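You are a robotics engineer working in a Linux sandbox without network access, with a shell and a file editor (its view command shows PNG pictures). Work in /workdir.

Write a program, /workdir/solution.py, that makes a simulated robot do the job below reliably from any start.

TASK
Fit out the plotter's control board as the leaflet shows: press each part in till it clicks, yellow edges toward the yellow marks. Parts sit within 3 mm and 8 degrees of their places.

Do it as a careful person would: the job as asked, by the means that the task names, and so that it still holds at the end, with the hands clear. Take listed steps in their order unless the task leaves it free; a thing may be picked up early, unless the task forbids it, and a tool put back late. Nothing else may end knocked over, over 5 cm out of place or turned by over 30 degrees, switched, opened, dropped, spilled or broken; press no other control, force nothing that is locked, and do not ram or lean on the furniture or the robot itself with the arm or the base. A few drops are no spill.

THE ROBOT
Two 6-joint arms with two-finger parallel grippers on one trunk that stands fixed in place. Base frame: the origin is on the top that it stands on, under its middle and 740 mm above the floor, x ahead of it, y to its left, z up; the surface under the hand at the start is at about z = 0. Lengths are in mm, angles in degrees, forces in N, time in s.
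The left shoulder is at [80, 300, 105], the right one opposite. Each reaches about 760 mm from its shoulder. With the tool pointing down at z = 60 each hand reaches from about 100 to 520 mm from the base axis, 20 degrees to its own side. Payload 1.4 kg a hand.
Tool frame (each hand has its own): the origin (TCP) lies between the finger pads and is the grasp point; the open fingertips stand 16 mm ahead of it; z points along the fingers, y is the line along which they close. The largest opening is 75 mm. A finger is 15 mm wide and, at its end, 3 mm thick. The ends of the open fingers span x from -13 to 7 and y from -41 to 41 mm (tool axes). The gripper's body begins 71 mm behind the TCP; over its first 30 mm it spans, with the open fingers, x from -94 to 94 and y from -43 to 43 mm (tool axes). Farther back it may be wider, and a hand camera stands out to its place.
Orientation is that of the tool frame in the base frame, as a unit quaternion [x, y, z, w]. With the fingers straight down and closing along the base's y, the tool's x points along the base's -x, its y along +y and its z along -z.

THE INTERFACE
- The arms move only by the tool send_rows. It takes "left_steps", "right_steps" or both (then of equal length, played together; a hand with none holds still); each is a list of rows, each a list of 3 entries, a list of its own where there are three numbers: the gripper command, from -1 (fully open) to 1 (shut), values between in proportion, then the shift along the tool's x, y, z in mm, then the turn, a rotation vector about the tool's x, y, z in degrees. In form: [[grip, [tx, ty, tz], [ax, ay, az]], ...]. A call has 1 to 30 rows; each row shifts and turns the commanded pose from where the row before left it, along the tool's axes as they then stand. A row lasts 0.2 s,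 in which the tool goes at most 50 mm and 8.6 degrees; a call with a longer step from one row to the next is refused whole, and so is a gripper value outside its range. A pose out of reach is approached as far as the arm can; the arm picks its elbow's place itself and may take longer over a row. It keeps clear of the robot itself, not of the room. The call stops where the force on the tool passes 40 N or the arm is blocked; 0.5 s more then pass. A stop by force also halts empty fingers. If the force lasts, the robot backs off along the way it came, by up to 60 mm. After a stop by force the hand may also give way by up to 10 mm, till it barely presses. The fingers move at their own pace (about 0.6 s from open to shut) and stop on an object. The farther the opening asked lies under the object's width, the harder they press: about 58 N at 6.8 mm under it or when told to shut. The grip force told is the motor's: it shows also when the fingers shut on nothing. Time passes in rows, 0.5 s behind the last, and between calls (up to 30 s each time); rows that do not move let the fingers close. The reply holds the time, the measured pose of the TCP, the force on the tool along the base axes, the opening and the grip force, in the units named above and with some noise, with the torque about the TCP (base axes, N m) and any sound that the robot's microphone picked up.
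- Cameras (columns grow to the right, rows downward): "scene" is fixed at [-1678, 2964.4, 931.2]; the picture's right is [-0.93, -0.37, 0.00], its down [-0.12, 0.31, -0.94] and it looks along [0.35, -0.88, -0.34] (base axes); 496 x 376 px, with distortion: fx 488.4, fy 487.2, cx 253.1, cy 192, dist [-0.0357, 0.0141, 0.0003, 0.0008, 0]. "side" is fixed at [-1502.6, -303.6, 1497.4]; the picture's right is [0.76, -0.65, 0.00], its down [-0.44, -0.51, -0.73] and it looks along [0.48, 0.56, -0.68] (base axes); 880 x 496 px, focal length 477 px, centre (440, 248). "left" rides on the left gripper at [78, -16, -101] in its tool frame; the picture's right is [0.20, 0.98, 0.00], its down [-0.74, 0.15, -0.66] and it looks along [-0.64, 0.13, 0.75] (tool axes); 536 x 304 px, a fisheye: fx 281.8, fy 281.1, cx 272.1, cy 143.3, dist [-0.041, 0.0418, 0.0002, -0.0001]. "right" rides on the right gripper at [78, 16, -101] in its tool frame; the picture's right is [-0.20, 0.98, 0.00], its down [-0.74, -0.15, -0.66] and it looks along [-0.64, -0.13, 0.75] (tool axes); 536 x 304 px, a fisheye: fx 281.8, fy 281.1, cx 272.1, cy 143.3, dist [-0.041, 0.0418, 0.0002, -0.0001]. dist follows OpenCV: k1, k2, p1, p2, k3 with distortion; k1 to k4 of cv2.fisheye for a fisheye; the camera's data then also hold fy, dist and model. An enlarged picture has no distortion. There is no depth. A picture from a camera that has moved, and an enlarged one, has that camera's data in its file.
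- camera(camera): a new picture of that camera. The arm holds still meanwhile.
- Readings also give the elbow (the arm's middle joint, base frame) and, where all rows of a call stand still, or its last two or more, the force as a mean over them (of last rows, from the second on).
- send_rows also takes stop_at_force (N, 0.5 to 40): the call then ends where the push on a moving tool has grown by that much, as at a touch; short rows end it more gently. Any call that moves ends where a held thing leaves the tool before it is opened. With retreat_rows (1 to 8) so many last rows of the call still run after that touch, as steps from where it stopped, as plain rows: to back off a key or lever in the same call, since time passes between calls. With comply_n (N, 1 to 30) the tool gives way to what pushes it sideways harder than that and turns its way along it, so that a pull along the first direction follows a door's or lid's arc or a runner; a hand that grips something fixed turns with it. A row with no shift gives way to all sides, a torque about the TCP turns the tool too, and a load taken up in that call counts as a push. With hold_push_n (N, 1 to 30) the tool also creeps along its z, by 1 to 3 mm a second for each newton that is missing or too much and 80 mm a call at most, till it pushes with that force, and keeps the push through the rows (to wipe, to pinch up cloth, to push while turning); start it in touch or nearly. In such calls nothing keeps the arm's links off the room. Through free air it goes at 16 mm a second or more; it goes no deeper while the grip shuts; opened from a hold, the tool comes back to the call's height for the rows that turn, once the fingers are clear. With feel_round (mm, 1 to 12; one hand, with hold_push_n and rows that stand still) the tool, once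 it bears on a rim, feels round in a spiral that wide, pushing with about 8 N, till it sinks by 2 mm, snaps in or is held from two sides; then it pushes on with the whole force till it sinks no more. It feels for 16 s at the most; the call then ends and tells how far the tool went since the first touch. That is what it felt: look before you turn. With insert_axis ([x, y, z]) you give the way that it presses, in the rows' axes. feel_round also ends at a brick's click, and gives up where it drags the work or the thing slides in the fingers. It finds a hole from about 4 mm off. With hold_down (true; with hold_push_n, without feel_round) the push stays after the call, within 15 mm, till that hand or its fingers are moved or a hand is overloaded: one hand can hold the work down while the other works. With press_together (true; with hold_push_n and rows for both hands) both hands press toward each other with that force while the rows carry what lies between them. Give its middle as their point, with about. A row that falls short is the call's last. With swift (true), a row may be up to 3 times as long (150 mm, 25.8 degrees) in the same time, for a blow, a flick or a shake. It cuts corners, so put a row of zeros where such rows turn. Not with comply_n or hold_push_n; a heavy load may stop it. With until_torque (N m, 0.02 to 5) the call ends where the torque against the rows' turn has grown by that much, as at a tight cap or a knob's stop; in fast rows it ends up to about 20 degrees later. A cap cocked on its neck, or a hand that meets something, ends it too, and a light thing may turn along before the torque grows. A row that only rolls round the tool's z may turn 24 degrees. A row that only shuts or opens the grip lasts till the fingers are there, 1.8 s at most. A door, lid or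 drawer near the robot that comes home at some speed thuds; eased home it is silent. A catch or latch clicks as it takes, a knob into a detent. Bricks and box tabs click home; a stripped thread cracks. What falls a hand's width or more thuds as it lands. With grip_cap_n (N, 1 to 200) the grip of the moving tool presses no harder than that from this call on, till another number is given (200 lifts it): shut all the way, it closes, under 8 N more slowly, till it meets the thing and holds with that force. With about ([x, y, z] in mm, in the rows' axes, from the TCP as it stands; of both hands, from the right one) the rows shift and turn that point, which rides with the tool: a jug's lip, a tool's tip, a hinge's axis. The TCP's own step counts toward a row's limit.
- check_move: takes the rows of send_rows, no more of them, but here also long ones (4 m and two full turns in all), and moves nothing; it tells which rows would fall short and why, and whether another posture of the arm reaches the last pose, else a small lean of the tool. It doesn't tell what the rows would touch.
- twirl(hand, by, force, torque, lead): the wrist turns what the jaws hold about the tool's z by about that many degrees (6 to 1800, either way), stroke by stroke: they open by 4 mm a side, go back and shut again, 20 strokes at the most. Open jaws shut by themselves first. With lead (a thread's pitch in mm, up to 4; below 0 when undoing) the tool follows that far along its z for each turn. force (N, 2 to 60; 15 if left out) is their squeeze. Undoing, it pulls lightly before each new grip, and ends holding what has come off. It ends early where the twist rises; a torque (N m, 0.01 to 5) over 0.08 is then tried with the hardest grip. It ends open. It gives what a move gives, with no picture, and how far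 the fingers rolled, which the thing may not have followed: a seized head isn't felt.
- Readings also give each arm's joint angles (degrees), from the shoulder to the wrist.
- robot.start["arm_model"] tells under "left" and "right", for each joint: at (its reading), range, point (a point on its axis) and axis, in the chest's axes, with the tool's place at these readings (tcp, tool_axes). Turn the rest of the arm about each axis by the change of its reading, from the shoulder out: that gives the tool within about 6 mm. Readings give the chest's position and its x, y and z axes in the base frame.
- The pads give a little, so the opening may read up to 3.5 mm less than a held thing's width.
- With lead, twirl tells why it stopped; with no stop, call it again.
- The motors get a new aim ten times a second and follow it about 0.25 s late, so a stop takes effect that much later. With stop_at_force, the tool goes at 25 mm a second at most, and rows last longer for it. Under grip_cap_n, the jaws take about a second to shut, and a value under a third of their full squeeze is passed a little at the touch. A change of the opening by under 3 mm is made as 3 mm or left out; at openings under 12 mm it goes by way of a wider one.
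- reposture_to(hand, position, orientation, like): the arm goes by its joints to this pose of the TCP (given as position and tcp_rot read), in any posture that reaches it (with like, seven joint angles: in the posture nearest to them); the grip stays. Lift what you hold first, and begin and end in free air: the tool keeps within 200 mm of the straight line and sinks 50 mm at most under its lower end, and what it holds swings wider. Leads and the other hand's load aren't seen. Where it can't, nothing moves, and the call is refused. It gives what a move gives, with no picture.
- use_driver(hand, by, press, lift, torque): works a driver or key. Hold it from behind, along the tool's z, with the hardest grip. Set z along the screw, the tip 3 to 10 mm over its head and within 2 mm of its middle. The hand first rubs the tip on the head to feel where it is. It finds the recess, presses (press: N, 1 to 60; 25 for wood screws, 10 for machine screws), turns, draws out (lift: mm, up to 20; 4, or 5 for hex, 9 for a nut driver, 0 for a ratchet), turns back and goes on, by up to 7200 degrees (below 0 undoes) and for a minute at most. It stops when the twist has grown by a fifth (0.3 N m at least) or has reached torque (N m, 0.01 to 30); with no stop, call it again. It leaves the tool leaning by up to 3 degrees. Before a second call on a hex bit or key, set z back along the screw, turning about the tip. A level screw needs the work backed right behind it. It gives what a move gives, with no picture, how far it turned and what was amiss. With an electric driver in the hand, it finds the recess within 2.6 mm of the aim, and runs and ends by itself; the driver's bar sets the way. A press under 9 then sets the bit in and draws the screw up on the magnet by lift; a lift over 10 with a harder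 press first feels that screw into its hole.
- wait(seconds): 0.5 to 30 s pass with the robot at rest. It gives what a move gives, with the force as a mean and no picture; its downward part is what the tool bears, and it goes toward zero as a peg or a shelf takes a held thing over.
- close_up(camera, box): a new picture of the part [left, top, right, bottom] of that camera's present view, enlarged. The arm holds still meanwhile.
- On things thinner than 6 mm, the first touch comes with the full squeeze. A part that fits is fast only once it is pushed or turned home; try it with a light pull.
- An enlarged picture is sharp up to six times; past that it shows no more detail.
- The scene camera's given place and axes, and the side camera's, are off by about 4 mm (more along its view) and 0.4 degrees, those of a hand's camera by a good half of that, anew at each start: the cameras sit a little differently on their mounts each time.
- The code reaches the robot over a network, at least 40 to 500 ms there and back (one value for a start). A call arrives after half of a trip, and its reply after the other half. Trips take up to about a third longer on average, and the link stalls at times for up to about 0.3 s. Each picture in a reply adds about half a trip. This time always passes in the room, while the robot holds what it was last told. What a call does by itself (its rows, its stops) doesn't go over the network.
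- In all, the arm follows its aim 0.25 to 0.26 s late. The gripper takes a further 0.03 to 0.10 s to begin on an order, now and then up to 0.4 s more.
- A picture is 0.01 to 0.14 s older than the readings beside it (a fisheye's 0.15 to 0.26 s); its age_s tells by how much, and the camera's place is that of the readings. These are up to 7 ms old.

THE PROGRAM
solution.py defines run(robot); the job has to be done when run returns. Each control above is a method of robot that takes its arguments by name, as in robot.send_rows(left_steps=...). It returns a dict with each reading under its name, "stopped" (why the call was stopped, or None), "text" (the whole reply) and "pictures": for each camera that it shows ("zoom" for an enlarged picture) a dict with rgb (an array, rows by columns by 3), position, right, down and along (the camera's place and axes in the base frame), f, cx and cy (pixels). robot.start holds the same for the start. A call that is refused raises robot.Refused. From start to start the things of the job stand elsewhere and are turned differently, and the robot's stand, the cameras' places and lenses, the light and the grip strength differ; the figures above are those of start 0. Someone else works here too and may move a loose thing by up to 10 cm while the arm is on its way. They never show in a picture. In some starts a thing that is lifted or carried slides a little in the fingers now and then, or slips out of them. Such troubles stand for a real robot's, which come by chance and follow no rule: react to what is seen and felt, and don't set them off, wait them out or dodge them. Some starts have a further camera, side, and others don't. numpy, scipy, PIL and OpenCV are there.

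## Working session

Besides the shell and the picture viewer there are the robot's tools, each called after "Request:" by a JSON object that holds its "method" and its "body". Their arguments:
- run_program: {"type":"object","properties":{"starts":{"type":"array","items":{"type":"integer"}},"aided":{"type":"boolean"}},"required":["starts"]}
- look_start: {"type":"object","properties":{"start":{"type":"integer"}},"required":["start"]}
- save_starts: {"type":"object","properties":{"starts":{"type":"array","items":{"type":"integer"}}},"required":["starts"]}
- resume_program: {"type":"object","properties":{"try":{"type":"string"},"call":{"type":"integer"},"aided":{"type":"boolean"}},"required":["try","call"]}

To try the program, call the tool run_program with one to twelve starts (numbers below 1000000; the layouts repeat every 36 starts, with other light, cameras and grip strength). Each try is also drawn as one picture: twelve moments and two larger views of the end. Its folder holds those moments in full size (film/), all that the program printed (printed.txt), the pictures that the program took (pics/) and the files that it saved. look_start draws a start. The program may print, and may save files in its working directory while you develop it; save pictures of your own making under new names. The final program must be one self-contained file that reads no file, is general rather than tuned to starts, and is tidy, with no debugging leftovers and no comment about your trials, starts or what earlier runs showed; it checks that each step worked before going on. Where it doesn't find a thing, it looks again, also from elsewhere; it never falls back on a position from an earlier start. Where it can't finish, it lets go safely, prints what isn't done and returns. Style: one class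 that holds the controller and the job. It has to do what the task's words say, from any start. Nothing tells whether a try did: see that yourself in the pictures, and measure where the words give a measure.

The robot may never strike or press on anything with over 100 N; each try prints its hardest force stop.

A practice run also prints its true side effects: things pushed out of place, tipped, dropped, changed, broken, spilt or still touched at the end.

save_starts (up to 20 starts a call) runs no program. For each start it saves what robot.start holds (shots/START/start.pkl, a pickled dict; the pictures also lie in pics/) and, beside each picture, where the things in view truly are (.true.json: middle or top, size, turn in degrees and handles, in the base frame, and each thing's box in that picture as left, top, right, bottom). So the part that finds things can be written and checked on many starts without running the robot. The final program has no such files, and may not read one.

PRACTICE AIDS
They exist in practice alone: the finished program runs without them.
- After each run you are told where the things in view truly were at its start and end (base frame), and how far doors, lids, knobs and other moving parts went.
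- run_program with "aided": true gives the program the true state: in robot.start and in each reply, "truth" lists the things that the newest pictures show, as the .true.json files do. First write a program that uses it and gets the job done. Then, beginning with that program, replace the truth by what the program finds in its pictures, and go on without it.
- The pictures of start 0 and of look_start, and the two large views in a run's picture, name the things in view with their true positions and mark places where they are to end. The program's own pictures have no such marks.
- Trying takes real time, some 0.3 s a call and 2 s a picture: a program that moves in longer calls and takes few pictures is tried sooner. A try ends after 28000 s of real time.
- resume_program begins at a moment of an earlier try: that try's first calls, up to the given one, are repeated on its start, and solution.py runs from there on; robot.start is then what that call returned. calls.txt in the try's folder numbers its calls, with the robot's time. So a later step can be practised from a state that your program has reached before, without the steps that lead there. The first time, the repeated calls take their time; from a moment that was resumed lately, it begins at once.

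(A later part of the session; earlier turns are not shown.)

```bash
cd /workdir; cat dev/harness.py dev/sum.py dev/crop.py; cat src/d_seeing.py
```

```text
import os,sys,pickle,time,json,traceback
os.environ['OMP_NUM_THREADS']='1'
from main import *
import main
cv2.setNumThreads(1)
np.set_printoptions(suppress=True,precision=1,linewidth=200)
NAMES={'controller module':'controller','display module':'display','stepper driver module':'stepper','purple fuse':'fuse','relay':'relay','motor plug':'motor plug','power plug':'power plug','menu knob':'knob'}
class Tap:
    def __init__(s,robot,dev): s.robot=robot; s.dev=dev; s.start=robot.start; s.Refused=robot.Refused; s.calls=0; s.f=open('moves.pkl','wb')
    def __getattr__(s,name):
        def call(**k):
            s.calls+=1
            try: r=getattr(s.robot,name)(**k)
            except s.Refused as e: s.dev.log('  REFUSED',name,str(e)[:150]); raise
            for t in r.get('truth') or []: s.dev.see(t)
            s.dev.last_truth=r.get('truth') or s.dev.last_truth
            if name=='check_move':
                if 'would meet' in r['text']: s.dev.log('  check:',r['text'][:150])
            elif name not in('camera','close_up'):
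                pickle.dump((s.calls,name,k,{a:b for a,b in r.items() if a not in('pictures',)},{h:c.copy() for h,c in s.dev.command.items()}),s.f); s.f.flush()
                odd=[l for l in r['text'].split('\n') if not l.startswith(('time','left_','right_','chest','stops so far','left joints allow','right joints allow'))]
                if odd: s.dev.log('  >>',' | '.join(odd)[:200].replace('; the commanded pose is now the measured one',''))
            return r
        return call
def bare(v):
    return v and Record(**{**vars(v),'cache':{}})
def up(T): return T[2,:3]
_scored=main.scored; LAST=[]
def scored_(shape,view,found):
    r=_scored(shape,view,found); LAST.append(r); del LAST[:-60]; return r
main.scored=scored_
_refine=main.refine; RLAST=[]
def refine_(*a,**k):
    r=_refine(*a,**k); RLAST.append(r); del RLAST[:-5]; return r
main.refine=refine_
def sc(r): return 'fit %.2f col %.2f yel %.0f sh %.2f n%d'%(r.fit,r.colour,r.yellow,r.share,r.count)
class TimeUp(Exception): pass
class GiveUp(Exception): pass
class Dev(Fitter):
    def see(s,t):
        s.known=[u for u in s.known if not(u['name']==t['name'] and norm(np.subtract(u['centre'],t['centre']))<4)]+[t]
    n=0; tag=''; last_truth=[]; stop_at=None
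    def __init__(s,robot,state=None):
        s.logf=open('log.txt','w'); s.t0=time.time(); s.truth={}; s.fitsf=open('fits.pkl','wb')
        now=robot.start
        tap=Tap(robot,s)
        if state: tap.start=pickle.load(open(os.path.dirname(state)+'/start.pkl','rb'))
        s.known=list(tap.start.get('truth') or []); super().__init__(tap)
        pickle.dump({k:v for k,v in tap.start.items()},open('start.pkl','wb'))
        if state:
            s.load(state); tap.calls=s.calls_
            if 'left_position' in now: s.readings=now
    def log(s,*a):
        print(f"[{s.readings['time']:.0f} c{s.robot.calls} v{s.n-1}]",*a,file=s.logf,flush=True)
    def picture(s,hand,target=None,radius=0.):
        v=super().picture(hand,target,radius); v.n=s.n; v.tag=s.tag; v.target=target; v.mount=s.mount[hand].copy(); v.call=s.robot.calls; v.truth=s.last_truth
        w=bare(v); w.rgb=cv2.imencode('.jpg',v.rgb,[1,97])[1]; w.blockers=s.masked(v).blockers[:len(v.blockers)]
        pickle.dump(w,open(f'view{s.n:03d}.pkl','wb')); s.n+=1
        return v
    def fitted(s,kind,T,**k): pickle.dump((s.n-1,kind,T.copy(),k),s.fitsf); s.fitsf.flush()
    def near_truth(s,kind,c,fresh=False):
        t=[t for t in (s.last_truth if fresh else s.known) if NAMES.get(t['name'])==kind]
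        if not t: return '-'
        t=min(t,key=lambda t:norm(t['centre']-c)); return f"d{(c-t['centre']).round().astype(int)} tilt {t.get('tilt')} yaw {t.get('yaw')}"
    def pp(s,p): return f"{p.kind} {middle(p).round().astype(int)} up{up(p.T)} low {lowest(p.shape,p.T):.1f} y{p.yellow:.1f} | {s.near_truth(p.kind,middle(p))}"
    def calibrate(s):
        s.tag='calib'; super().calibrate(); s.log('calibrated',s.board[:2,3],len(s.sightings)); s.save('calib.pkl')
    def overlook(s,w):
        s.tag='over'; v=super().overlook(w); s.log('overlook',v.hand,v.eye[:3,3].round()); return v
    def examine(s,point,kinds,earlier):
        s.tag='exam'; p,e=super().examine(point,kinds,earlier)
        if p: s.fitted(p.kind,p.T)
        s.log('examine',point.round(),kinds,'best %.2f'%max(r.score for r in LAST[-8*len(kinds):]),s.pp(p) if p else 'NONE '+s.near_truth(kinds[0],point)); return p,e
    def study(s,p):
        s.tag='study'; super().study(p); s.fitted(p.kind,p.T); s.log('  study','ok' if p.sure else 'FAILED',s.pp(p))
    def search(s,*a,**k):
        s.log('search',a); super().search(*a,**k); s.log('searched; missing',dict(s.missing()),'holders',list(s.holders))
    def track(s,hand,p,*a):
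        s.tag='track'; T=p.T
        try: super().track(hand,p,*a)
        finally: s.fitted(p.kind,LAST[-1].T,prior=T); s.log('    track',sc(LAST[-1]),difference(p.T,T,p.shape.centre))
    def inspect(s,hand,p,*a):
        s.tag='inspect'; T=p.held
        try: return super().inspect(hand,p,*a)
        finally: s.fitted(p.kind,LAST[-1].T,held=p.held); s.log('    inspect',sc(LAST[-1]),difference(p.held,T,p.shape.centre),'y%.1f'%p.yellow)
    def take(s,hand,p,way):
        s.log('  take',hand,s.pp(p),'w %.1f cost %.0f'%(way.width,way.cost),'down %.2f'%(p.T@way.tool)[2,2]); super().take(hand,p,way)
    def clasp(s,hand,p,way):
        e=difference(s.tool(hand),p.T@way.tool)
        try: super().clasp(hand,p,way)
        finally: s.log('    clasp w %.1f/%.1f'%(s.width(hand),way.width),'err',e)
    def hand_over(s,p,way,j):
        s.log('  hand_over',p.hand,'w %.1f cost %.0f'%(way.width,way.cost),'angle %.0f'%np.degrees(np.arccos(inv(p.held)[:3,2]@way.tool[:3,2])),j.round()); super().hand_over(p,way,j)
    def set_aside(s,p): s.log('  set_aside',p.kind); super().set_aside(p)
    def sight_socket(s,hand,seat):
        s.tag='seat'; v,B=super().sight_socket(hand,seat); s.fitted('board',B); s.pair=(getattr(s,'pair',[])+[(v,B,RLAST[-1].fit)])[-2:]; return v,B
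    def sight_fit(s,p,seat,hands,doubt=1):
        held=p.held; s.pair=[]
        try: g=super().sight_fit(p,seat,hands,doubt)
        finally:
            if s.pair:
                (v0,B0,f0),(v1,B1,f1)=s.pair[0],s.pair[-1]
                pickle.dump((v0.n,p.kind,p.T.copy(),{}),s.fitsf); s.fitted(p.kind,B1@inv(B0)@p.T)
        e=inv(g)@p.T
        s.log('    fit b %.2f %.2f p %.2f'%(f0,f1,max(r.fit for r in RLAST[-1:])),'rel',e[:3,3],twist(e),'held',difference(p.held,held,p.shape.centre)[:3],'F',s.readings[p.hand+'_force']); return g
    def watch(s,p,T):
        r=super().watch(p,T); c=carry(T,p.shape.centre); e=s.eye(OTHER[p.hand])[:3,3]-c; o=unit(carry(T@inv(p.held),s.mount[p.hand][:3,3])-c)
        s.log('    watch',len(r),'d %.0f el %.2f own el %.2f cos %.2f'%(norm(e),unit(e)[2],o[2],unit(e)@o)); return r
    def wait(s,t):
        super().wait(t); s.log('      wait',[(s.width(h),round(s.tool(h)[2,3],1),s.readings[h+'_force'][2]) for h in SIDE])
        if time.time()-s.t0>s.limit: raise TimeUp
    def sight_jam(s,h,p):
        s.tag='jam'
        try: B,T=super().sight_jam(h,p)
        finally: s.fitted(p.kind,LAST[-1].T)
        s.log('  jam',p.kind,T[:2,3],'%.0f out %.1f'%(twist(T)[2],way_out(p.kind,T)),sc(LAST[-1]),s.near_truth(p.kind,middle(p),True)); return B,T
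    def stroke_grip(s,k):
        r=super().stroke_grip(k); s.log('    stroke',k.line[:2,1],'brace %.1f back %.1f'%(k.brace,k.back),r and (r[0],round(r[2],1))); return r
    def shove(s,p): s.log('  shove',s.pp(p)); super().shove(p)
    def push_home(s,p,h): s.log('  push_home %.1f'%h); super().push_home(p,h)
    def pokes(s,h,*a): r=super().pokes(h,*a); s.log('    pokes',h,len(r[0])); return r
    def confirm(s,p):
        try: super().confirm(p)
        finally: s.fitted(p.kind,LAST[-1].T); s.log('  confirm',p.step,p.clicked,sc(LAST[-1]),s.near_truth(p.kind,middle(p),True))
    def bear(s,hand,j,force,*a,**k):
        r=super().bear(hand,j,force,*a,**k)
        if norm(force)>7: s.log('    bear',force,difference(s.tool(hand),forward(s.arm[hand],j))[:3],s.readings[hand+'_force'])
        return r
    def insert(s,p,step,seat):
        T=s.board@seat@inv(p.held); s.log('  insert',p.hand,p.kind,'down %.2f str %.0f'%(T[2,2],strength(s.arm[p.hand],backward(s.arm[p.hand],T)))); super().insert(p,step,seat)
    limit=1e9; patience=99
    def advance(s,step):
        if time.time()-s.t0>s.limit: raise TimeUp
        if s.setbacks>s.patience: raise GiveUp
        s.save(f'state{s.robot.calls:04d}.pkl'); s.log('STEP',step,STEPS[step][0],'cpu %.0f real %.0f'%(time.process_time(),time.time()-s.t0))
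        try: super().advance(step)
        except (Setback,ValueError,s.robot.Refused) as e: s.log('  SETBACK',repr(e)[:110],[f.name for f in traceback.extract_tb(e.__traceback__) if 'main' in f.filename][1:]); raise
    def recover(s):
        try: super().recover()
        except (Setback,ValueError,s.robot.Refused) as e: s.log('  SETBACK in recover',repr(e)[:110],[f.name for f in traceback.extract_tb(e.__traceback__) if 'main' in f.filename]); raise
    def save(s,name):
        s.calls_=s.robot.calls
        d={k:v for k,v in vars(s).items() if k not in('robot','logf','fitsf','t0','pair')}
        d['readings']={k:v for k,v in s.readings.items() if k!='pictures'}
        d['parts']=[Record(**{**vars(p),'shape':None,'view':bare(p.view) if not p.sure else None}) for p in s.parts]; d['overviews']=[bare(v) for v in s.overviews]
        pickle.dump(d,open(name,'wb'))
    def load(s,name):
        if name in SIDE: return Fitter.load(s,name)
        vars(s).update(pickle.load(open(name,'rb')))
        for p in s.parts: vars(p).update({**vars(new_part(p.kind,p.T)),**vars(p),'shape':part_shape(p.kind)})
def surveyed(robot,cls=Dev):
    f=cls(robot); index=json.load(open('/workdir/dev/states/index.json')); fl=float(robot.start['pictures']['scene']['position'][0])
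    f.number=next(k for k,v in index.items() if v==fl)
    keep={k:getattr(f,k) for k in('readings','command','unsure','grip','n')}
    f.load(f'/workdir/dev/states/{f.number}.pkl'); vars(f).update(keep)
    for h in SIDE: f.park(h)
    return f
def guarded(body,make=surveyed):
    def run(robot):
        f=make(robot)
        try: body(f)
        except TimeUp: f.log('TIME UP')
        except Exception: f.log('EXC',traceback.format_exc()[-900:])
        f.log('END cpu %.0f real %.0f'%(time.process_time(),time.time()-f.t0))
    return run
def steps(f,which=range(12),limit=2400,patience=5):
    f.limit,f.patience=limit,patience
    for step in which:
        try: f.accomplish(step)
        except GiveUp:
            f.log('GAVE UP',step); f.finish()
            f.parts=[p for p in f.parts if not(p.step is None and f.jammed(p))]
    f.finish(); f.log('DONE',sorted(p.step for p in f.parts if p.step is not None))
import sys,re
for d in sys.argv[1:]:
    out=[]; step=None; fits=0
    for l in open(f'/workdir/runs/{d}/log.txt'):
        if not l.startswith('['): out.append(l.strip()[:110]); continue
        head,t=l.split('] ',1); t=t.strip(); w=t.split()
        if fits and w[0] not in('fit','bear','>>'): out.append(f'f{fits}'); fits=0
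        if w[0]=='STEP':
            if w[1]!=step: step=w[1]; out.append(f'\n {step}@{head[1:].split()[0]}:')
        elif w[0]=='take': out.append('T'+w[1][0])
        elif w[0]=='hand_over': out.append('H')
        elif w[0]=='insert': out.append('I')
        elif w[0]=='fit': fits+=1
        elif w[0]=='watch' and w[1]=='1': out.append('solo')
        elif w[0]=='jam': out.append('j'+t.split('out ')[1].split()[0])
        elif w[0] in('shove','set_aside','push_home','search'): out.append(w[0])
        elif w[0]=='confirm': out.append('ok' if w[1]!='None' else 'BAD')
        elif w[0]=='SETBACK': out.append('!'+head.split()[1]+':'+re.sub(r"Setback\(|the |'|\)",'',t[8:].split(' [')[0])[:34])
        elif w[0] in('GAVE','DONE','END','TIME','EXC'): out.append(t[:60])
    print(d,' '.join(out).replace('\n ','| '))
import sys; sys.path.insert(0,'/workdir/dev')
from dv import *
ims=[]; d=None
for i in sys.argv[2:]:
    if ':' in i: d,i=i.split(':'); fits=stream(f'/workdir/runs/{d}/fits.pkl')
    i=int(i); v=load(f'/workdir/runs/{d}/view{i:03d}.pkl'); it=[(SH(k),T) for n,k,T,_ in fits if n==i]
    v.rgb=(255*(v.rgb/255)**float(os.environ.get('G',.55))).astype('u1')
    im=draw(v,[] if os.environ.get('RAW') else it[:1] if os.environ.get('BOARD') else it[-1:],2,None,.7); c=1072-(project(v,carry(it[-1][1],5*Z))*2).astype(int); c=c.clip(170,900)
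    im=np.ascontiguousarray(im[c[1]-150:c[1]+150,c[0]-170:c[0]+170]); cv2.putText(im,f'{d[-2:]}:{i}',(3,16),0,.5,(255,255,0),1,cv2.LINE_AA); ims.append(im)
tile(ims,int(sys.argv[1]))
# ---------------------------------------------------------------- colours and edges

BENCH = np.array([100., 132, 156])


def bench_colour(pictures):
    """The usual colour of the blue bench top in some pictures of one camera."""
    rgb = np.concatenate([picture[::3, ::3].reshape(-1, 3) for picture in pictures]).astype(float)
    red, green, blue = rgb.T
    return np.median(rgb[(blue > 1.25 * red) & (green > 1.1 * red) & (blue > green) & (green > 70)], 0)


def tones(rgb):
    red, green, blue = np.moveaxis(rgb + 8, -1, 0)
    total = red + green + blue
    return np.stack([np.log(total / 3), (red - blue) / total, (2 * green - red - blue) / total], -1)


@lru_cache(None)
def colour_table():
    """For each colour and material, how far the colour speaks for that material (-1 to 1)."""
    tone = tones(grid(*[(np.arange(64) + .5) ** 2 / 64 ** 2 * 290] * 3))
    density = []
    for look in LOOKS.values():
        spread = np.zeros((3, 3))
        spread[np.tril_indices(3)] = look[4:]
        distance = (((tone - look[1:4]) @ np.linalg.inv(spread).T) ** 2).sum(1)
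        density.append((1 + distance / 12) ** -7.5 / np.diag(spread).prod())
    density, common = np.array(density, 'f4').T, np.array([look[0] for look in LOOKS.values()], 'f4')
    others = (density @ common)[:, None] - density * common + .5
    return np.c_[(density - others) / (density + others), np.zeros((len(tone), 3), 'f4')].T.copy()


def evidence(view, material, blur=0.):
    """A map of how far each pixel speaks for a material."""
    if 'colour' not in view.cache:
        level = np.minimum(np.sqrt(cv2.GaussianBlur(view.rgb * view.gain.astype('f4'), (0, 0), .7) / 290) * 64, 63).astype(int)
        view.cache['colour'] = level @ (4096, 64, 1)
    if (material, blur) not in view.cache:
        sharp = colour_table()[material][view.cache['colour']]
        view.cache[material, blur] = cv2.GaussianBlur(sharp, (0, 0), blur) if blur else sharp
    return view.cache[material, blur]


def contrast(view, blur):
    """The picture in channels whose steps count alike as edges."""
    if blur not in view.cache:
        mix = np.float32([[.4, .5, .1], [1.4, -1.4, 0], [.7, .7, -1.4]])
        view.cache[blur] = cv2.GaussianBlur(np.sqrt(view.rgb.astype('f4') + 6) @ mix.T, (0, 0), blur)
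    return view.cache[blur]


def shows(view, points, border=3, margin=.7):
    """Which points lie in the picture with nothing of the robot or other known things before them."""
    local = carry(inv(view.eye), points)
    seen = (local[:, 2] > 20) & within(view.lens, pixels(view.lens, local), border)
    seen[seen] = ~hidden(view.eye[:3, 3], points[seen], view.blockers, margin)
    return seen


def find_edges(view, points, tangents, reach):
    """For points on expected edges: the offset in pixels to the nearest clear edge, its weight,
    and how the offset changes as the point moves."""
    uv = project(view, points)
    along = unit(project(view, points + .1 * tangents) - uv)
    normal, step = along[:, ::-1] * (-1, 1), max(.7, reach / 8)
    offsets = np.arange(-14, 15) * step
    line, image = uv[:, None] + offsets[:, None] * normal[:, None], contrast(view, 1. if step < 1.5 else 2.)
    profile = sum(sample(image, line + s * (2 * step + 1) * along[:, None]) for s in (-1, 0, 1)) / 3
    slope = norm(profile[:, 2:] - profile[:, :-2]) / (2 * step) ** .5
    before, here, after = slope[:, :-2], slope[:, 1:-1], slope[:, 2:]
    offsets = offsets[2:-2] + step * np.clip((after - before) / (4 * here - 2 * after - 2 * before + 1e-6), -.5, .5)
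    strength = ((here >= before) & (here > after)) * here ** 2 / (here ** 2 + .35 ** 2)
    best = np.arange(len(uv)), (strength * np.exp(-.5 * (offsets / reach) ** 2)).argmax(1)
    rate = ((project(view, points[:, None] + .1 * np.eye(3)) - uv[:, None]) * normal[:, None]).sum(2) / .1
    return offsets[best], strength[best], rate


def seen_outline(shape, T, view):
    if hasattr(shape, 'lines'):
        return shape.lines
    return outline(shape, carry(inv(T), view.eye[:3, 3]), lambda points: shows(view, carry(T, points)))


def belief(T, shift_error, turn_error):
    """A pose with the inverse covariance of its error, as a nudge about the shape's centre."""
    return Record(T=T, weight=np.diag(np.r_[np.ones(3) * shift_error, np.ones(3) * turn_error] ** -2.), fit=0., count=0)


def loosened(known, shift_error, turn_error):
    spread = np.linalg.inv(known.weight) + np.linalg.inv(belief(known.T, shift_error, turn_error).weight)
    return Record(**{**vars(known), 'weight': np.linalg.inv(spread)})


def refine(shape, views, prior, start=None, reaches=(16, 10, 6, 4, 3, 2)):
    """Fits a shape's pose to the edges in some views. The result's fit is the share of edges that were found."""
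    T = prior.T if start is None else start
    for reach in reaches:
        rows = []
        for view in views:
            lines = seen_outline(shape, T, view)
            if len(lines.index) > 5:
                points = carry(T, lines.point)
                offset, strength, rate = find_edges(view, points, lines.tangent @ T[:3, :3].T, reach)
                turning = np.radians(np.cross(points - carry(T, shape.centre), rate))
                rows.append(np.c_[offset, strength, np.where(lines.inner == lines.outer, .4, 1), rate, turning])
        if not rows:
            return Record(T=T, weight=prior.weight, fit=0., count=0)
        rows = np.concatenate(rows)
        (offset, strength, trust), J = rows[:, :3].T, rows[:, 3:]
        drift, step = difference(prior.T, T, shape.centre), np.zeros(6)
        for _ in range(5):
            w = strength * trust / (1 + ((offset - J @ step) / (.4 * reach)) ** 2) ** 2 / reach ** 2
            weight = (J.T * w) @ J + prior.weight
            step = np.linalg.solve(weight, (J.T * w) @ offset + prior.weight @ drift)
        T = nudge(T, step, shape.centre)
    fit = np.average(strength * np.exp(-.5 * ((offset - J @ step) / 1.5) ** 2), weights=trust)
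    return Record(T=T, weight=weight, fit=float(fit), count=len(offset))


def edge_field(view, blur):
    """The edges at each pixel, as the cosine and sine of twice the angle across them."""
    if 'edges' not in view.cache:
        dx, dy = (cv2.Sobel(contrast(view, 1.), -1, *order) / 8 for order in ((1, 0), (0, 1)))
        view.cache['edges'] = np.dstack([dx * dx - dy * dy, 2 * dx * dy]).reshape(*dx.shape[:2], 2, 3).sum(3)
        view.cache['edges'] /= (dx * dx + dy * dy).sum(2, keepdims=True) + .04
    return cv2.GaussianBlur(view.cache['edges'], (0, 0), blur)


def hunt(shape, view, prior, size=1500, keep=3):
    """Like refine, for a pose that may be so far off that the nearest edges are the wrong ones."""
    lines, random = seen_outline(shape, prior.T, view), np.random.default_rng(0)
    if len(lines.index) < 20:
        return refine(shape, [view], prior)
    pick = random.permutation(len(lines.index))[:220]
    points, tangents = carry(prior.T, lines.point[pick]), lines.tangent[pick] @ prior.T[:3, :3].T
    uv = project(view, points)
    rate = np.stack([project(view, carry(nudge(prior.T, .1 * step, shape.centre), lines.point[pick])) - uv for step in np.eye(6)]) / .1
    along = unit(project(view, points + .1 * tangents) - uv)
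    trust = np.where(lines.inner == lines.outer, .4, 1)[pick]
    wanted = np.c_[along[:, 1] ** 2 - along[:, 0] ** 2, -2 * along.prod(1)] * (trust / trust.sum())[:, None]
    across = (rate * along[:, ::-1] * (-1, 1)).sum(2)
    metric = across @ across.T / len(pick)
    steps = random.normal(size=(2 * size, 6)) @ np.linalg.cholesky(np.linalg.inv(prior.weight)).T
    for blur in (6, 5, 4, 3, 2.2, 1.5):
        field = sample(edge_field(view, blur), uv.astype('f4') + np.tensordot(steps.astype('f4'), rate.astype('f4'), 1))
        score = field.reshape(len(steps), -1) @ wanted.ravel() - .004 * (steps @ prior.weight * steps).sum(1)
        best = []
        for step in steps[np.argsort(-score)[:200]]:
            if len(best) < 10 and all((step - other) @ metric @ (step - other) > 20 for other in best):
                best.append(step)
        noise = random.normal(size=(size, 6)) @ np.linalg.cholesky(np.linalg.inv(8 * metric / blur ** 2 + prior.weight)).T
        steps = np.r_[best, np.array(best)[(len(best) * random.random(size) ** 1.5).astype(int)] + noise]
    return max((refine(shape, [view], prior, nudge(prior.T, step, shape.centre), (5, 3, 2, 2)) for step in best[:keep]),
               key=lambda found: found.fit)


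def merged(shape, known, found, view):
    """Weighs a pose fitted in one view, whose distance is its weakest side, against what was known."""
    sight = np.r_[carry(found.T, shape.centre) - view.eye[:3, 3], 0, 0, 0]
    spread = np.linalg.inv(found.weight) + .01 ** 2 * np.outer(sight, sight) + np.diag(np.repeat([.15, .6], 3) ** 2)
    weight = np.linalg.inv(spread) + known.weight
    step = np.linalg.solve(weight, known.weight @ difference(known.T, found.T, shape.centre))
    return nudge(found.T, step, shape.centre), weight


def swarm(points, materials, signs, views, T, spreads, random, about=np.zeros(3), size=1500, rounds=7):
    """Searches round T for the pose at which tinted points fall on their colours."""
    mean, spread, best = np.zeros(6), np.diag(np.square(spreads)), None
    for _ in range(rounds):
        steps = mean + random.normal(size=(size, 6)) @ np.linalg.cholesky(spread + 1e-6 * np.eye(6)).T
        poses = pose(position=carry(T, about) + steps[:, :3]) @ spin(steps[:, 3:]) @ pose(T[:3, :3]) @ shift(-about)
        score = np.zeros(size)
        for view in views:
            uv = pixels(view.lens, carry(inv(view.eye) @ poses, points).astype('f4'))
            seen = in_sight(view, uv)
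            for material in np.unique(materials):
                pick = materials == material
                score += (sample(evidence(view, material, 1.5), uv[:, pick]) * seen[:, pick]) @ signs[pick]
        elite = steps[np.argsort(-score)[:size // 30]]
        if best is None or score.max() > best[0]:
            best = score.max(), poses[score.argmax()]
        mean, spread = elite[:10].mean(0), 1.2 * np.cov(elite.T)
    return best[1], best[0] / np.abs(signs).sum()


def in_sight(view, uv):
    """1 at the pixels that lie in the picture and are not filled by the hand's own fingers, else 0."""
    if 'clear' not in view.cache:
        view.cache['clear'] = np.pad(np.ones(view.lens.size[::-1] - 2, 'f4'), 1)
        for a, s in itertools.product(range(len(FINGER) - 1), (1, -1)):
            corners = finger_corners(view.width, FINGER[a:a + 2]) * (1, s, 1)
            hull = cv2.convexHull(project(view, carry(view.tool, corners)).clip(-5000, 5000).astype('i4'))
            cv2.fillConvexPoly(view.cache['clear'], hull, 0)
    return sample(view.cache['clear'], uv)
```

```bash
cd /workdir; cat src/e_things.py; cat src/g_search.py
```

```text
# ---------------------------------------------------------------- the things of the job

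BOARD_TOP = 18.
SOCKET_TOP = 9.3
SHAFT_TOP = 18.9
KINDS = {  # main colour and its patch's radius, height of the shoulder on the socket, the socket's colour, size and slots
    'controller': ('blue', 8, 6.2, 'black', (41, 20.6), [(0, s * 7.62, 37, 1.45) for s in (1, -1)]),
    'display': ('grey', 9, 6.2, 'black', (23.2, 29.8), [(0, s * 12.2, 19.2, 1.45) for s in (1, -1)]),
    'stepper': ('red', 5, 6.2, 'black', (18, 23.15), [(s * 6.35, 0, 1.45, 19.2) for s in (1, -1)]),
    'fuse': ('purple', 5, 6.4, 'black', (18.6, 5.1), [(s * 4.6, 0, 5.7, 1.3) for s in (1, -1)]),
    'relay': ('grey', 7, 7, 'black', (10.4, 18.1), [(0, s * 6.5, 6.5, 1.3) for s in (1, -1)]),
    'motor plug': ('green', 6, 8, 'green', (24.3, 11.2), [(0, 0, 20.4, 7.2)]),
    'power plug': ('orange', 5, 8, 'orange', (14.9, 11.2), [(0, 0, 10.8, 7.2)]),
    'knob': ('black', 6, 9.6, 'metal', (14, 14), [])}
KINDS = {kind: Record(**dict(zip(('colour', 'blob', 'shoulder', 'socket', 'size', 'slots'), row))) for kind, row in KINDS.items()}
UNMARKED = ('fuse', 'knob')

# The leaflet's steps: which part goes where on the board.
STEPS = [('controller', -66, -42), ('display', 12, -40), ('stepper', -80, 6), ('stepper', -35, 6), ('stepper', 10, 6),
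         ('fuse', 50, 6), ('relay', 90, 6), ('motor plug', -80, 52), ('motor plug', -35, 52), ('motor plug', 10, 52),
         ('power plug', 66, 52), ('knob', 80, -42)]
NESTS = [[('stepper', -60, 30), ('controller', 35, 30), ('fuse', -60, -30), ('stepper', -10, -30), ('stepper', 40, -30)],
         [('display', -52, 30), ('relay', 10, 30), ('motor plug', 60, 30), ('motor plug', -60, -30),
          ('power plug', -5, -30), ('motor plug', 50, -30)]]


def pin_rows(kind):
    """A module's two headers and their pins."""
    blocks = []
    for x, y, width, depth in KINDS[kind].slots:
        blocks += [block('black', span(x, width + 1), span(y, depth + 1), (6.2, 8.5), .2),
                   block('pins', span(x, width - .85), span(y, depth - .85), (0, 6.2))]
    return blocks


def plug(colour, width, ways):
    blocks = [block(colour, width, 13, (8, 23.95), .6), block(colour, width - 2.35, 6.7, (0, 8.6), .3),
              block('yellow', width - 1.5, (-6.85, -2.65), (19.7, 24.05), .2)]
    for x in (np.arange(ways) - (ways - 1) / 2) * 5:
        blocks += [block('black', span(x, 3.3), span(2, 4.05), (23.95, 23.97)),
                   block('metal', span(x, 3.4), (-6.8, -6.5), span(14.65, 3.4), 0, 1)]
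    return blocks


@lru_cache(None)
def part_shape(kind):
    """A part's frame has its origin under its middle, z up and the yellow edge toward -y."""
    return make_shape({
        'controller': [block('blue', 44, 18.4, (8.5, 10.1), .15), block('metal', (-6, 13.9), 11.9, (10.1, 18), .4),
                       block('metal', (-22.45, -14.4), 7.6, (10.1, 13.55), .7),
                       block('yellow', 26.15, (-9.6, -6.1), (8.8, 12.15), .3), *pin_rows('controller')],
        'display': [block('white', 38.2, 29.2, (8.5, 9.8), .15), block('white', 36, 20.05, (9.8, 16.7), .4),
                    block('black', 31.05, 15.05, (16.7, 16.72)), block('yellow', 24.05, (-14.8, -10), (8.7, 12.1), .3),
                    *pin_rows('display')],
        'stepper': [block('red', 15.25, 20.5, (8.5, 10.25), .15), block('metal', 11.2, (-4.55, 7.85), (13.9, 25.5)),
                    block('red', 11.2, (-4.55, 7.85), (10.25, 13.9)), block('yellow', 9, (-10.2, -5.65), (10.1, 15.05), .3),
                    *pin_rows('stepper')],
        'fuse': [block('purple', 18.4, 3.9, (6.4, 17.5), .3), block('purple', 18.7, 5.3, (17.5, 19.2), .3),
                 *(block('metal', span(x, 5.4), .7, (0, 6.4)) for x in (4.6, -4.6))],
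        'relay': [block('grey', 15.55, 22.2, (7, 31.95), .7), block('yellow', 14.8, (-11.35, -6.2), (25.9, 32.2), .2),
                  *(block('metal', 6.2, span(y, .8), (0, 7)) for y in (6.5, -6.5))],
        'motor plug': plug('green', 22.2, 4),
        'power plug': plug('orange', 12.65, 2),
        'knob': [block('black', 19, 19, (0, 17.5), .4, 2)]}[kind], .8)


def socket(kind, x, y, material, wall, top):
    (width, depth), slots = KINDS[kind].size, KINDS[kind].slots
    return [block(material, span(x, width + 2 * wall), span(y, depth + 2 * wall), (0, top)),
            *(block('metal', span(x + a, w), span(y + b, d), span(top, .02)) for a, b, w, d in slots)]


@lru_cache(None)
def board_shape():
    """The board's frame has y away from the yellow marks and z = 0 on its top."""
    blocks = [block('pcb', 225, 150, (-1.6, 0)), block('metal', 250, 170, (-16.6, -13.4), .8),
              block('metal', 293.8, 23.6, (-16.6, -14.7), .3)]
    for kind, x, y in STEPS:
        blocks += socket(kind, x, y, KINDS[kind].socket, 0, 7.7 if kind == 'knob' else SOCKET_TOP)
        if kind == 'knob':
            blocks.append(block('metal', span(x, 5.8), span(y, 5.8), (7.7, SHAFT_TOP), 0, 2))
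        if kind not in UNMARKED:
            width, depth = KINDS[kind].size
            blocks.append(block('yellow', span(x, width + .4), span(y - depth / 2 - 3.5, 5.3), (0, .01)))
    for s, x in ((1, 100.1), (-1, -103)):
        blocks += [block('black', span(x, 6.9), span(36, 6.9), (0, 9), 0, 2),
                   block('metal', span(s * 137.2, 7.9), 7.9, (-14.7, -11.3), .4, 2),
                   *(block('metal', span(s * 106.1, 4.4), span(y, 4.4), (-13.4, 2.05), 0, 2) for y in (69.1, -69.1))]
    return make_shape(blocks, 2.)


@lru_cache(None)
def holder_shape(number):
    nests = [part for kind, x, y in NESTS[number] for part in socket(kind, x, y, 'pink', 2.5, 15.3)]
    return make_shape([block('pink', 176, 120, (0, 5), .5), *nests], 2.)


def seats_of(kind, x, y):
    """The poses in the board's frame that a fitted part may have."""
    rim = SHAFT_TOP if kind == 'knob' else SOCKET_TOP
    return shift(x, y, rim - KINDS[kind].shoulder) @ turn(2, np.arange(0, 360, {'knob': 15, 'fuse': 180}.get(kind, 360)))


@lru_cache(None)
def resting_poses(kind):
    """The poses in which a part lies steadily on a level top."""
    if kind == 'knob':
        return np.eye(4)[None]
    shape = part_shape(kind)
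    planes = np.unique(ConvexHull(shape.corners).equations.round(4), axis=0)
    heights = -planes @ np.r_[shape.centre, 1]
    feet = shape.centre + heights[:, None] * planes[:, :3]
    margins = [min(-(foot @ other[:3] + other[3]) / norm(np.cross(other[:3], plane[:3])) for other in planes
                   if abs(other[:3] @ plane[:3]) < .999) for foot, plane in zip(feet, planes)]
    return np.array([shift(0, 0, height) @ inv(facing(-plane[:3])) @ shift(-shape.centre)
                     for plane, height, margin in zip(planes, heights, margins) if margin > .3 * height])


def top_tints(shape, main):
    """Points for a search by colour: on a flat thing's top, round it, and on its coloured blocks."""
    low, high = shape.low[0], shape.high[0]
    xs, ys, z = np.linspace(low[0] + 4, high[0] - 4, 9), np.linspace(low[1] + 4, high[1] - 4, 7), high[2:]
    inside = grid(xs, ys, z)
    inside = inside[shape.material[cast(shape, 5000 * Z, inside - 5000 * Z)[1]] == main]
    ring = np.r_[grid(xs, (low[1] - 6, high[1] + 6), z), grid((low[0] - 6, high[0] + 6), ys, z)]
    marked = np.isin(shape.material[:-1], (M.yellow, M.black, M.orange))
    marks = np.c_[(shape.low + shape.high)[marked, :2] / 2, shape.high[marked, 2]]
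    return (np.r_[inside, ring, marks], np.r_[[main] * (len(inside) + len(ring)), shape.material[:-1][marked]],
            np.repeat([1, -1, 1.5], [len(inside), len(ring), len(marks)]))


def finger_outline(width, camera):
    """The edges of both open fingertips that stand out for the hand's own camera."""
    ends = np.array([((6.6, 3.37, 12.8), (6.6, 7.77, -12)), ((6.6, 7.77, -12), (6.6, 13.5, -25.7)),
                     ((6.6, 0, 14.8), (6.6, 1, 14.8)), ((6.6, 1.5, 15.56), (6.6, 2.2, 15.56)),
                     ((6.6, 0, 14.8), (-4.9, 0, 14.8)), ((-4.9, 0, 14.8), (-26.2, 0, -11.2))])
    a, b = np.repeat(ends + (0, width / 2, 0), 8, 0).swapaxes(0, 1)
    point, tangent = a + (b - a) * np.tile(np.linspace(.15, .85, 8), len(ends))[:, None], unit(b - a)
    index = np.arange(2 * len(point))
    return Record(centre=camera, lines=Record(index=index, point=np.r_[point, point * (1, -1, 1)],
                                              tangent=np.r_[tangent, tangent * (1, -1, 1)], inner=index, outer=index + 1))


@lru_cache(None)
def leaflet_shape():
    """The leaflet's frame has its origin at the middle of its foot, and y up the sheet."""
    return make_shape([block('white', 420, (0, 297), (-1, 0))], 6.)


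def leaflet_tints():
    xs, ys = np.linspace(-200, 200, 17), np.linspace(10, 287, 12)
    margin, inside = np.r_[grid(xs, (6, 291), (0,)), grid((-204, 204), ys, (0,))], grid(xs[::2], ys[::2], (0,))
    foot, ring = grid(xs, (-3,), (9, 25)), np.r_[grid(xs, (307,), (0,)), grid((-219, 219), ys, (0,))]
    counts = [len(points) for points in (margin, inside, foot, ring)]
    return np.r_[margin, inside, foot, ring], np.repeat([M.white, M.table, M.table, M.white], counts), np.repeat([1, -.5, 1, -1], counts)
# ---------------------------------------------------------------- recognising parts

CELLS = 26
PLAY = 6


def colours_of(shape):
    return [material for material in np.unique(shape.material) if material < M.metal]


def window(centre, cell, count):
    """Points of a square grid round a point of the camera's frame, at right angles to the line of sight."""
    steps = (np.arange(count) - count / 2 + .5) * cell
    return carry(facing(centre), np.stack([*np.meshgrid(steps, steps), np.full((count, count), norm(centre))], -1))


@lru_cache(None)
def templates(kind):
    """The part's colours and edge directions as they show from all round."""
    shape = part_shape(kind)
    cell, poses, rows = shape.radius / 11.5, [], []
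    rays = window(220 * Z, cell / 2, 2 * CELLS).reshape(-1, 3)
    for direction in directions(220):
        T = inv(facing(direction)) @ shift(-shape.centre)
        eye = carry(inv(T), -220 * Z)
        label = shape.material[cast(shape, eye, rays @ T[:3, :3])[1]].reshape(CELLS, 2, CELLS, 2)
        layers = [(label == colour).mean((1, 3)) * (3 if colour == M.yellow else 1) / 250 for colour in colours_of(shape)]
        lines = outline(shape, eye)
        points, out = carry(T, lines.point), lines.out @ T[:3, :3].T
        at = (points[:, 1::-1] * 220 / (220 + points[:, 2:]) / cell + CELLS / 2).astype(int).clip(0, CELLS - 1)
        weight = np.where(lines.inner == lines.outer, .4, 1)
        for wave in (np.cos, np.sin):
            layers.append(np.zeros((CELLS, CELLS)))
            np.add.at(layers[-1], tuple(at.T), 2.5 * weight / weight.sum() * wave(2 * np.arctan2(out[:, 1], out[:, 0])))
        poses.append(T)
        rows.append(np.ravel(layers))
    return poses, np.array(rows, 'f4')


def likely_poses(kind, view, point, keep):
    """Rough poses in which a part near the point would look most like the view."""
    shape, (poses, rows) = part_shape(kind), templates(kind)
    centre, cell, count = carry(inv(view.eye), point), shape.radius / 11.5, 56
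    uv = pixels(view.lens, window(centre, cell / 4, 4 * count))
    seen = in_sight(view, uv)
    image = sample(contrast(view, 1.), uv)
    dx, dy = cv2.Sobel(image, -1, 1, 0) / 8, cv2.Sobel(image, -1, 0, 1) / 8
    energy = (dx * dx + dy * dy).sum(2) + .04
    layers = [cv2.GaussianBlur(sample(evidence(view, colour), uv) * seen, (0, 0), 1) for colour in colours_of(shape)]
    layers += [cv2.GaussianBlur(wave.sum(2) / energy * seen, (0, 0), 2) for wave in (dx * dx - dy * dy, 2 * dx * dy)]
    layers = np.stack([cv2.resize(layer, (count, count), interpolation=cv2.INTER_AREA) for layer in layers], -1)
    square, found = window(Z, 1, CELLS + 2 * PLAY)[..., :2], []
    for angle in range(0, 360, 10):
        turned = sample(layers, square @ turn(2, -angle)[:2, :2] + count / 2 - .5)
        turned[..., -2:] = turned[..., -2:] @ turn(2, 2 * angle)[:2, :2]
        patches = np.lib.stride_tricks.sliding_window_view(turned, (CELLS, CELLS), (0, 1))
        score = patches.reshape((2 * PLAY + 1) ** 2, -1) @ rows.T
        for k in np.argsort(-score.max(0))[:12]:
            y, x = (np.array(divmod(score[:, k].argmax(), 2 * PLAY + 1)) - PLAY) * cell
            found.append((score[:, k].max(), turn(2, angle) @ shift(x, y, norm(centre)) @ poses[k]))
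    best = []
    for _, T in sorted(found, key=lambda entry: -entry[0]):
        if len(best) < keep and all(np.trace(T[:3, :3].T @ U[:3, :3]) < 2.8 for U in best):
            best.append(T)
    return [view.eye @ facing(centre) @ T for T in best]


def agreement(shape, T, view, count=64):
    """How well the view's colours suit a pose: the mean evidence where the shape is coloured, that for
    its yellow edge in square millimetres, and the share of it that shows."""
    points = carry(view.eye, window(carry(inv(view.eye) @ T, shape.centre), 2 * shape.radius / count, count)).reshape(-1, 3)
    eye = carry(inv(T), view.eye[:3, 3])
    rays = carry(inv(T), points) - eye
    depth, index, _ = cast(shape, eye, rays)
    label = shape.material[index]
    points, label = carry(T, eye + depth[label < M.metal, None] * rays[label < M.metal]), label[label < M.metal]
    seen = shows(view, points)
    uv, label = project(view, points[seen])[None], label[seen]
    if len(label) < 30:
        return Record(colour=0., yellow=0., share=0.)
    values = np.choose(label, [sample(evidence(view, m), uv)[0] if m in label else 0 for m in range(M.metal)])
    return Record(colour=values.mean(), share=seen.mean(),
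                  yellow=values[label == M.yellow].sum() * (2 * shape.radius / count) ** 2)


def scored(shape, view, found):
    """Adds a score for edges and colours together to a fitted pose."""
    vars(found).update(vars(agreement(shape, found.T, view)))
    found.score = found.fit + .4 * found.colour + .06 * np.tanh(found.yellow / 15)
    found.good = found.fit > .5 and found.score > .62 and found.count > 60
    return found


def rated(shape, view, T, shift_error, turn_error, **options):
    """The pose near T that suits a view best, with its score."""
    return scored(shape, view, hunt(shape, view, belief(T, shift_error, turn_error), **options))


def hypotheses(kind, view, point):
    """The poses that a part of this kind near the point may have, the likeliest first."""
    shape = part_shape(kind)
    found = [rated(shape, view, T, 4, 7, size=600, keep=1) for T in likely_poses(kind, view, point, 6)]
    best = max(found, key=lambda each: each.score).T
    found += [rated(shape, view, best @ turn(2, angle), 3, 4) for angle in (0, 180)]
    return sorted(found, key=lambda each: -each.score)


# ---------------------------------------------------------------- clues on the bench

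SPOT_ROWS = (234, 600)
SPOTS = grid(3. * np.arange(SPOT_ROWS[0]) - 40, 3. * np.arange(SPOT_ROWS[1]) - 900, (12,)).astype('f4')
NEUTRAL = (M.white, M.grey, M.black, M.metal)


def spot_map(index, values):
    return np.bincount(index, values, len(SPOTS)).astype('f4').reshape(SPOT_ROWS)


def chart(view, spots, board, solids):
    """Lays a wide view out on the bench: at which spots it shows each kind's colour that is not the board's own."""
    eye = view.eye[:3, 3]
    index = np.nonzero(norm(spots - eye) < 2.1 * eye[2])[0]
    index = index[within(view.lens, project(view, spots[index]), 2)]
    index = index[~hidden(eye, spots[index], view.blockers[:9], 2)]
    index = index[~hidden(eye, spots[index], np.r_[view.blockers[9:], solids], 8)]
    uv, shape = np.array_split(project(view, spots[index])[None], 8, 1), board_shape()
    behind = shape.material[cast(shape, carry(inv(board), eye), (spots[index] - eye) @ board[:3, :3])[1]]

    def showing(material):
        return np.concatenate([sample(evidence(view, material), part)[0] for part in uv])

    def clear_of(*materials):
        return cv2.dilate(spot_map(index, np.isin(behind, materials)), np.ones((3, 3))).ravel()[index] == 0

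    odd = np.maximum(-np.max([*map(showing, (M.table, M.pink, M.pcb))], 0), 0) * clear_of(*NEUTRAL, M.yellow, M.green, M.orange)
    clues = {}
    for kind, row in KINDS.items():
        colour = MATERIALS.index(row.colour)
        clues[kind] = (np.maximum(showing(colour), 0) * (clear_of(*NEUTRAL) if colour in NEUTRAL else clear_of(colour))
                       + odd * (.5 if kind == 'controller' else .15))
    return Record(eye=eye, index=index, points=spots[index], clues=clues)


def strike(sheet, solids):
    """Takes the clues out of a chart that these solids account for."""
    rays = sheet.points - sheet.eye
    covered = hidden(sheet.eye, sheet.eye + rays * (sheet.eye[2] / -rays[:, 2:]), solids, 4)
    for values in sheet.clues.values():
        values[covered] = 0


def clue_map(sheets, kind):
    """How much of a part's colour shows round each spot, as a share of what is usual."""
    index = np.concatenate([sheet.index for sheet in sheets])
    size = KINDS[kind].blob / 3
    total, seen = (cv2.GaussianBlur(spot_map(index, values), (0, 0), size)
                   for values in (np.concatenate([sheet.clues[kind] for sheet in sheets]), None))
    share = total / (seen + .5)
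    bands = [cv2.morphologyEx(share, cv2.MORPH_OPEN, np.ones(size)) for size in ((1, 23), (23, 1))]
    return (share - np.maximum(*bands)).ravel()


# ---------------------------------------------------------------- what is known of a part

def new_part(kind, T):
    """A part lies at T, unless a hand has it at the pose held in its tool frame. In its socket, it has a step."""
    return Record(kind=kind, shape=part_shape(kind), T=T, weight=belief(T, 30, 30).weight, view=None, sure=False,
                  yellow=0., hand=None, held=None, width=0., step=None, misses=0, clicked=False)


def middle(part):
    return carry(part.T, part.shape.centre)


def lowest(shape, T):
    return carry(T, shape.corners)[..., 2].min(-1)


def astray(part, goal):
    """How far a part's prongs are from standing over their places at a goal."""
    error = difference(part.T, goal)
    return norm(error[:2]) + .7 * part.shape.radius * np.radians(abs(error[5]))


def headroom(shape, T):
    """How far a part has to be lifted to be carried clear of the other things."""
    return max(CRUISE - lowest(shape, T), 20)


def note(part, found, view, known):
    """Takes a sight of a part into its pose. Tells whether it lies the way round that was thought."""
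    part.T, part.weight = merged(part.shape, known, found, view)
    part.view = view
    if part.kind == 'knob' and not part.hand and part.T[2, 2] < -.7:
        part.T = part.T @ shift(0, 0, 17.5) @ turn(0, 180)
    return right_way_round(part, found.T, view)


def right_way_round(part, T, view):
    """Weighs on which side the yellow edge shows, and turns the part's pose about where that is the other one."""
    front, back = (agreement(part.shape, T @ turn(2, angle), view).yellow for angle in (0, 180))
    part.yellow = min(part.yellow + np.tanh((front - back) / 15), 2.5)
    if part.yellow < -.3:
        part.T, part.yellow = part.T @ turn(2, 180), -part.yellow
        return False
    return True
```

```bash
cd /workdir/runs; awk '/insert/{n++} n==1' 036_start4/log.txt | cut -c1-170 | head -50
```

```text
[23 c17 v2]   insert left controller down -1.00 str 35
[26 c19 v3]     inspect fit 0.80 col 0.69 yel 15 sh 0.60 n213 [ 0.2 -0.2 -0.2 -0.1  0.3  0.2] y2.5
[32 c21 v3]     watch 2 d 341 el 0.31 own el 0.84 cos 0.52
[34 c24 v5]     fit b 0.87 0.81 p 0.79 rel [-2.  -1.1 18.9] [0.5 0.6 0. ] held [-0.3  0.1  0.4] F [-1.3, -1.1, -0.2]
[40 c31 v7]     fit b 0.86 0.82 p 0.79 rel [-2.1 -0.   9.5] [0.4 0.1 0.1] held [ 0.2  0.  -0.4] F [-0.2, -0.2, 0.0]
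[46 c38 v9]     fit b 0.86 0.81 p 0.79 rel [-2.8 -0.   9.2] [0.  0.1 0.2] held [ 0. -0.  0.] F [2.2, 0.0, 1.4]
[52 c45 v11]     fit b 0.85 0.80 p 0.80 rel [-2.9 -1.   8.1] [-0.1  0.1  0.2] held [ 0.  0. -0.] F [0.2, -0.1, -1.3]
[58 c52 v13]     fit b 0.87 0.81 p 0.79 rel [-2.  -0.3  8.7] [-0.   0.1 -0. ] held [-0.  0.  0.] F [0.7, 0.6, -0.4]
[61 c56 v15]     fit b 0.86 0.80 p 0.80 rel [-2.  -0.2  6.4] [ 0.4  0.2 -0. ] held [ 0.  0. -0.] F [-0.7, 0.2, 6.1]
[70 c65 v17]     fit b 0.86 0.80 p 0.80 rel [-3.1 -1.   8.7] [-0.3  0.3  0.1] held [-0.2  0.   0.3] F [1.9, 0.6, 2.4]
[76 c72 v19]     fit b 0.85 0.80 p 0.80 rel [-2.7 -1.3  7.7] [-0.4  0.2  0. ] held [ 0.1 -0.1 -0.2] F [-2.0, 0.2, -1.5]
[82 c79 v21]     fit b 0.86 0.81 p 0.81 rel [-2.7 -0.6  8.8] [-0.   0.4  0.2] held [-0.  0. -0.] F [-1.7, -0.6, -0.7]
[87 c86 v23]     fit b 0.86 0.80 p 0.78 rel [-2.5 -1.7  8.4] [-0.2  0.3  0.3] held [-0.  -0.1  0. ] F [0.1, -0.4, 0.6]
[90 c90 v25]     fit b 0.86 0.79 p 0.79 rel [-1.9 -0.6  6.4] [0.3 0.2 0.1] held [ 0.   0.1 -0. ] F [2.4, 0.2, 6.6]
[98 c99 v27]     fit b 0.86 0.80 p 0.79 rel [-2.  -1.8  8.2] [-0.2  0.3  0. ] held [-0.1 -0.1  0.1] F [0.2, 0.3, 0.6]
[102 c104 v29]     fit b 0.87 0.80 p 0.80 rel [-1.6 -1.2  8.5] [-0.1  0.1 -0.1] held [ 0.   0.1 -0.1] F [-1.1, 0.1, -0.3]
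[108 c111 v31]     fit b 0.86 0.80 p 0.81 rel [-1.5 -1.2  8.4] [ 0.2  0.1 -0.2] held [-0. -0.  0.] F [2.0, 0.9, 0.9]
[114 c118 v33]     fit b 0.86 0.80 p 0.78 rel [-1.1 -1.3  8. ] [-0.2 -0.   0.3] held [-0. -0.  0.] F [-0.6, -0.6, -0.4]
[116 c122 v35]     fit b 0.86 0.80 p 0.79 rel [-1.2 -0.   6.2] [ 0.4  0.  -0. ] held [0.1 0.  0. ] F [-1.1, -1.0, 5.4]
[119 c123 v35]     bear [ -0.  -0. -14.] [-0.1  0.2 -0.5] [0.4, -1.5, 12.5]
[120 c124 v35]     bear [ -0.  -0. -22.] [-0.3 -0.2 -1.2] [0.1, -0.9, 19.7]
[121 c125 v35]     bear [ -0.  -0. -29.] [-2.8  0.1 -5.3] [1.5, -3.4, 23.5]
[123 c126 v35]     bear [ -0.  -0. -35.] [-3.  -0.4 -6.2] [1.3, -3.9, 27.7]
[124 c129 v37]     fit b 0.87 0.79 p 0.81 rel [-0.6  0.1  4.8] [ 0.2  2.2 -0.1] held [-0.2  0.  -0.5] F [-2.1, -2.4, 0.6]
[132 c138 v39]     fit b 0.87 0.80 p 0.80 rel [-1.8 -2.7  8.5] [-0.7  0.   0.4] held [-0.  0.  0.] F [1.2, 0.4, 0.9]
[134 c141 v41]     fit b 0.88 0.80 p 0.79 rel [-2.  -2.   8.4] [-0.1  0.2  0.3] held [-0.  0.  0.] F [2.4, 0.4, 0.3]
[136 c144 v43]     fit b 0.88 0.80 p 0.81 rel [-1.4 -1.8  8.5] [-0.   0.   0.1] held [-0. -0.  0.] F [-0.6, 0.9, -0.4]
[140 c149 v45]     fit b 0.88 0.80 p 0.80 rel [-1.6 -1.6  8.3] [ 0.  -0.   0.2] held [ 0.  0. -0.] F [0.1, 0.3, -0.4]
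[143 c153 v47]     fit b 0.86 0.80 p 0.81 rel [-2.1  0.4  6.4] [ 0.5  0.2 -0.2] held [-0.  0.  0.] F [0.2, 0.1, 6.4]
[149 c160 v49]     fit b 0.87 0.81 p 0.80 rel [-2.9 -1.8  8.1] [-0.2  0.2 -0.3] held [-0. -0.  0.] F [1.7, 0.8, -0.4]
[155 c167 v51]     fit b 0.88 0.80 p 0.80 rel [-3.4 -1.5  8.7] [-0.1  0.   0.1] held [ 0. -0.  0.] F [0.3, -0.6, 0.6]
[158 c172 v53]     fit b 0.88 0.80 p 0.80 rel [-2.7 -2.1  9. ] [-0.1  0.1  0.4] held [ 0.  0. -0.] F [1.4, 0.9, 0.9]
[162 c177 v55]     fit b 0.88 0.79 p 0.79 rel [-1.6 -1.9  8.6] [-0.1  0.1 -0.1] held [-0.  -0.1  0. ] F [-2.0, -1.0, -0.2]
[165 c181 v57]     fit b 0.87 0.79 p 0.81 rel [-2.  -0.9  6.5] [ 0.3 -0.  -0.3] held [ 0.1  0.1 -0.1] F [1.0, -0.9, 6.8]
[173 c190 v59]     fit b 0.88 0.80 p 0.79 rel [-3.6 -2.4  8.1] [-0.3  0.2  0. ] held [-0.  0.  0.] F [-1.3, -1.4, -1.4]
[179 c197 v61]     fit b 0.88 0.80 p 0.80 rel [-2.6 -0.5  8.5] [ 0.2 -0.  -0. ] held [-0. -0.  0.] F [1.4, -0.4, 0.2]
[185 c204 v63]     fit b 0.88 0.80 p 0.81 rel [-2.2 -2.7  8.9] [-0.  -0.2  0.1] held [ 0.  -0.  -0.1] F [-0.1, -0.1, -2.6]
[191 c211 v65]     fit b 0.88 0.81 p 0.79 rel [-3.  -2.2  9.2] [0.  0.1 0.2] held [0.  0.1 0. ] F [1.8, 1.6, 0.0]
[194 c215 v67]     fit b 0.87 0.79 p 0.80 rel [-3.1 -1.3  6.4] [0.3 0.1 0.2] held [ 0. -0. -0.] F [0.7, 0.8, 6.0]
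```

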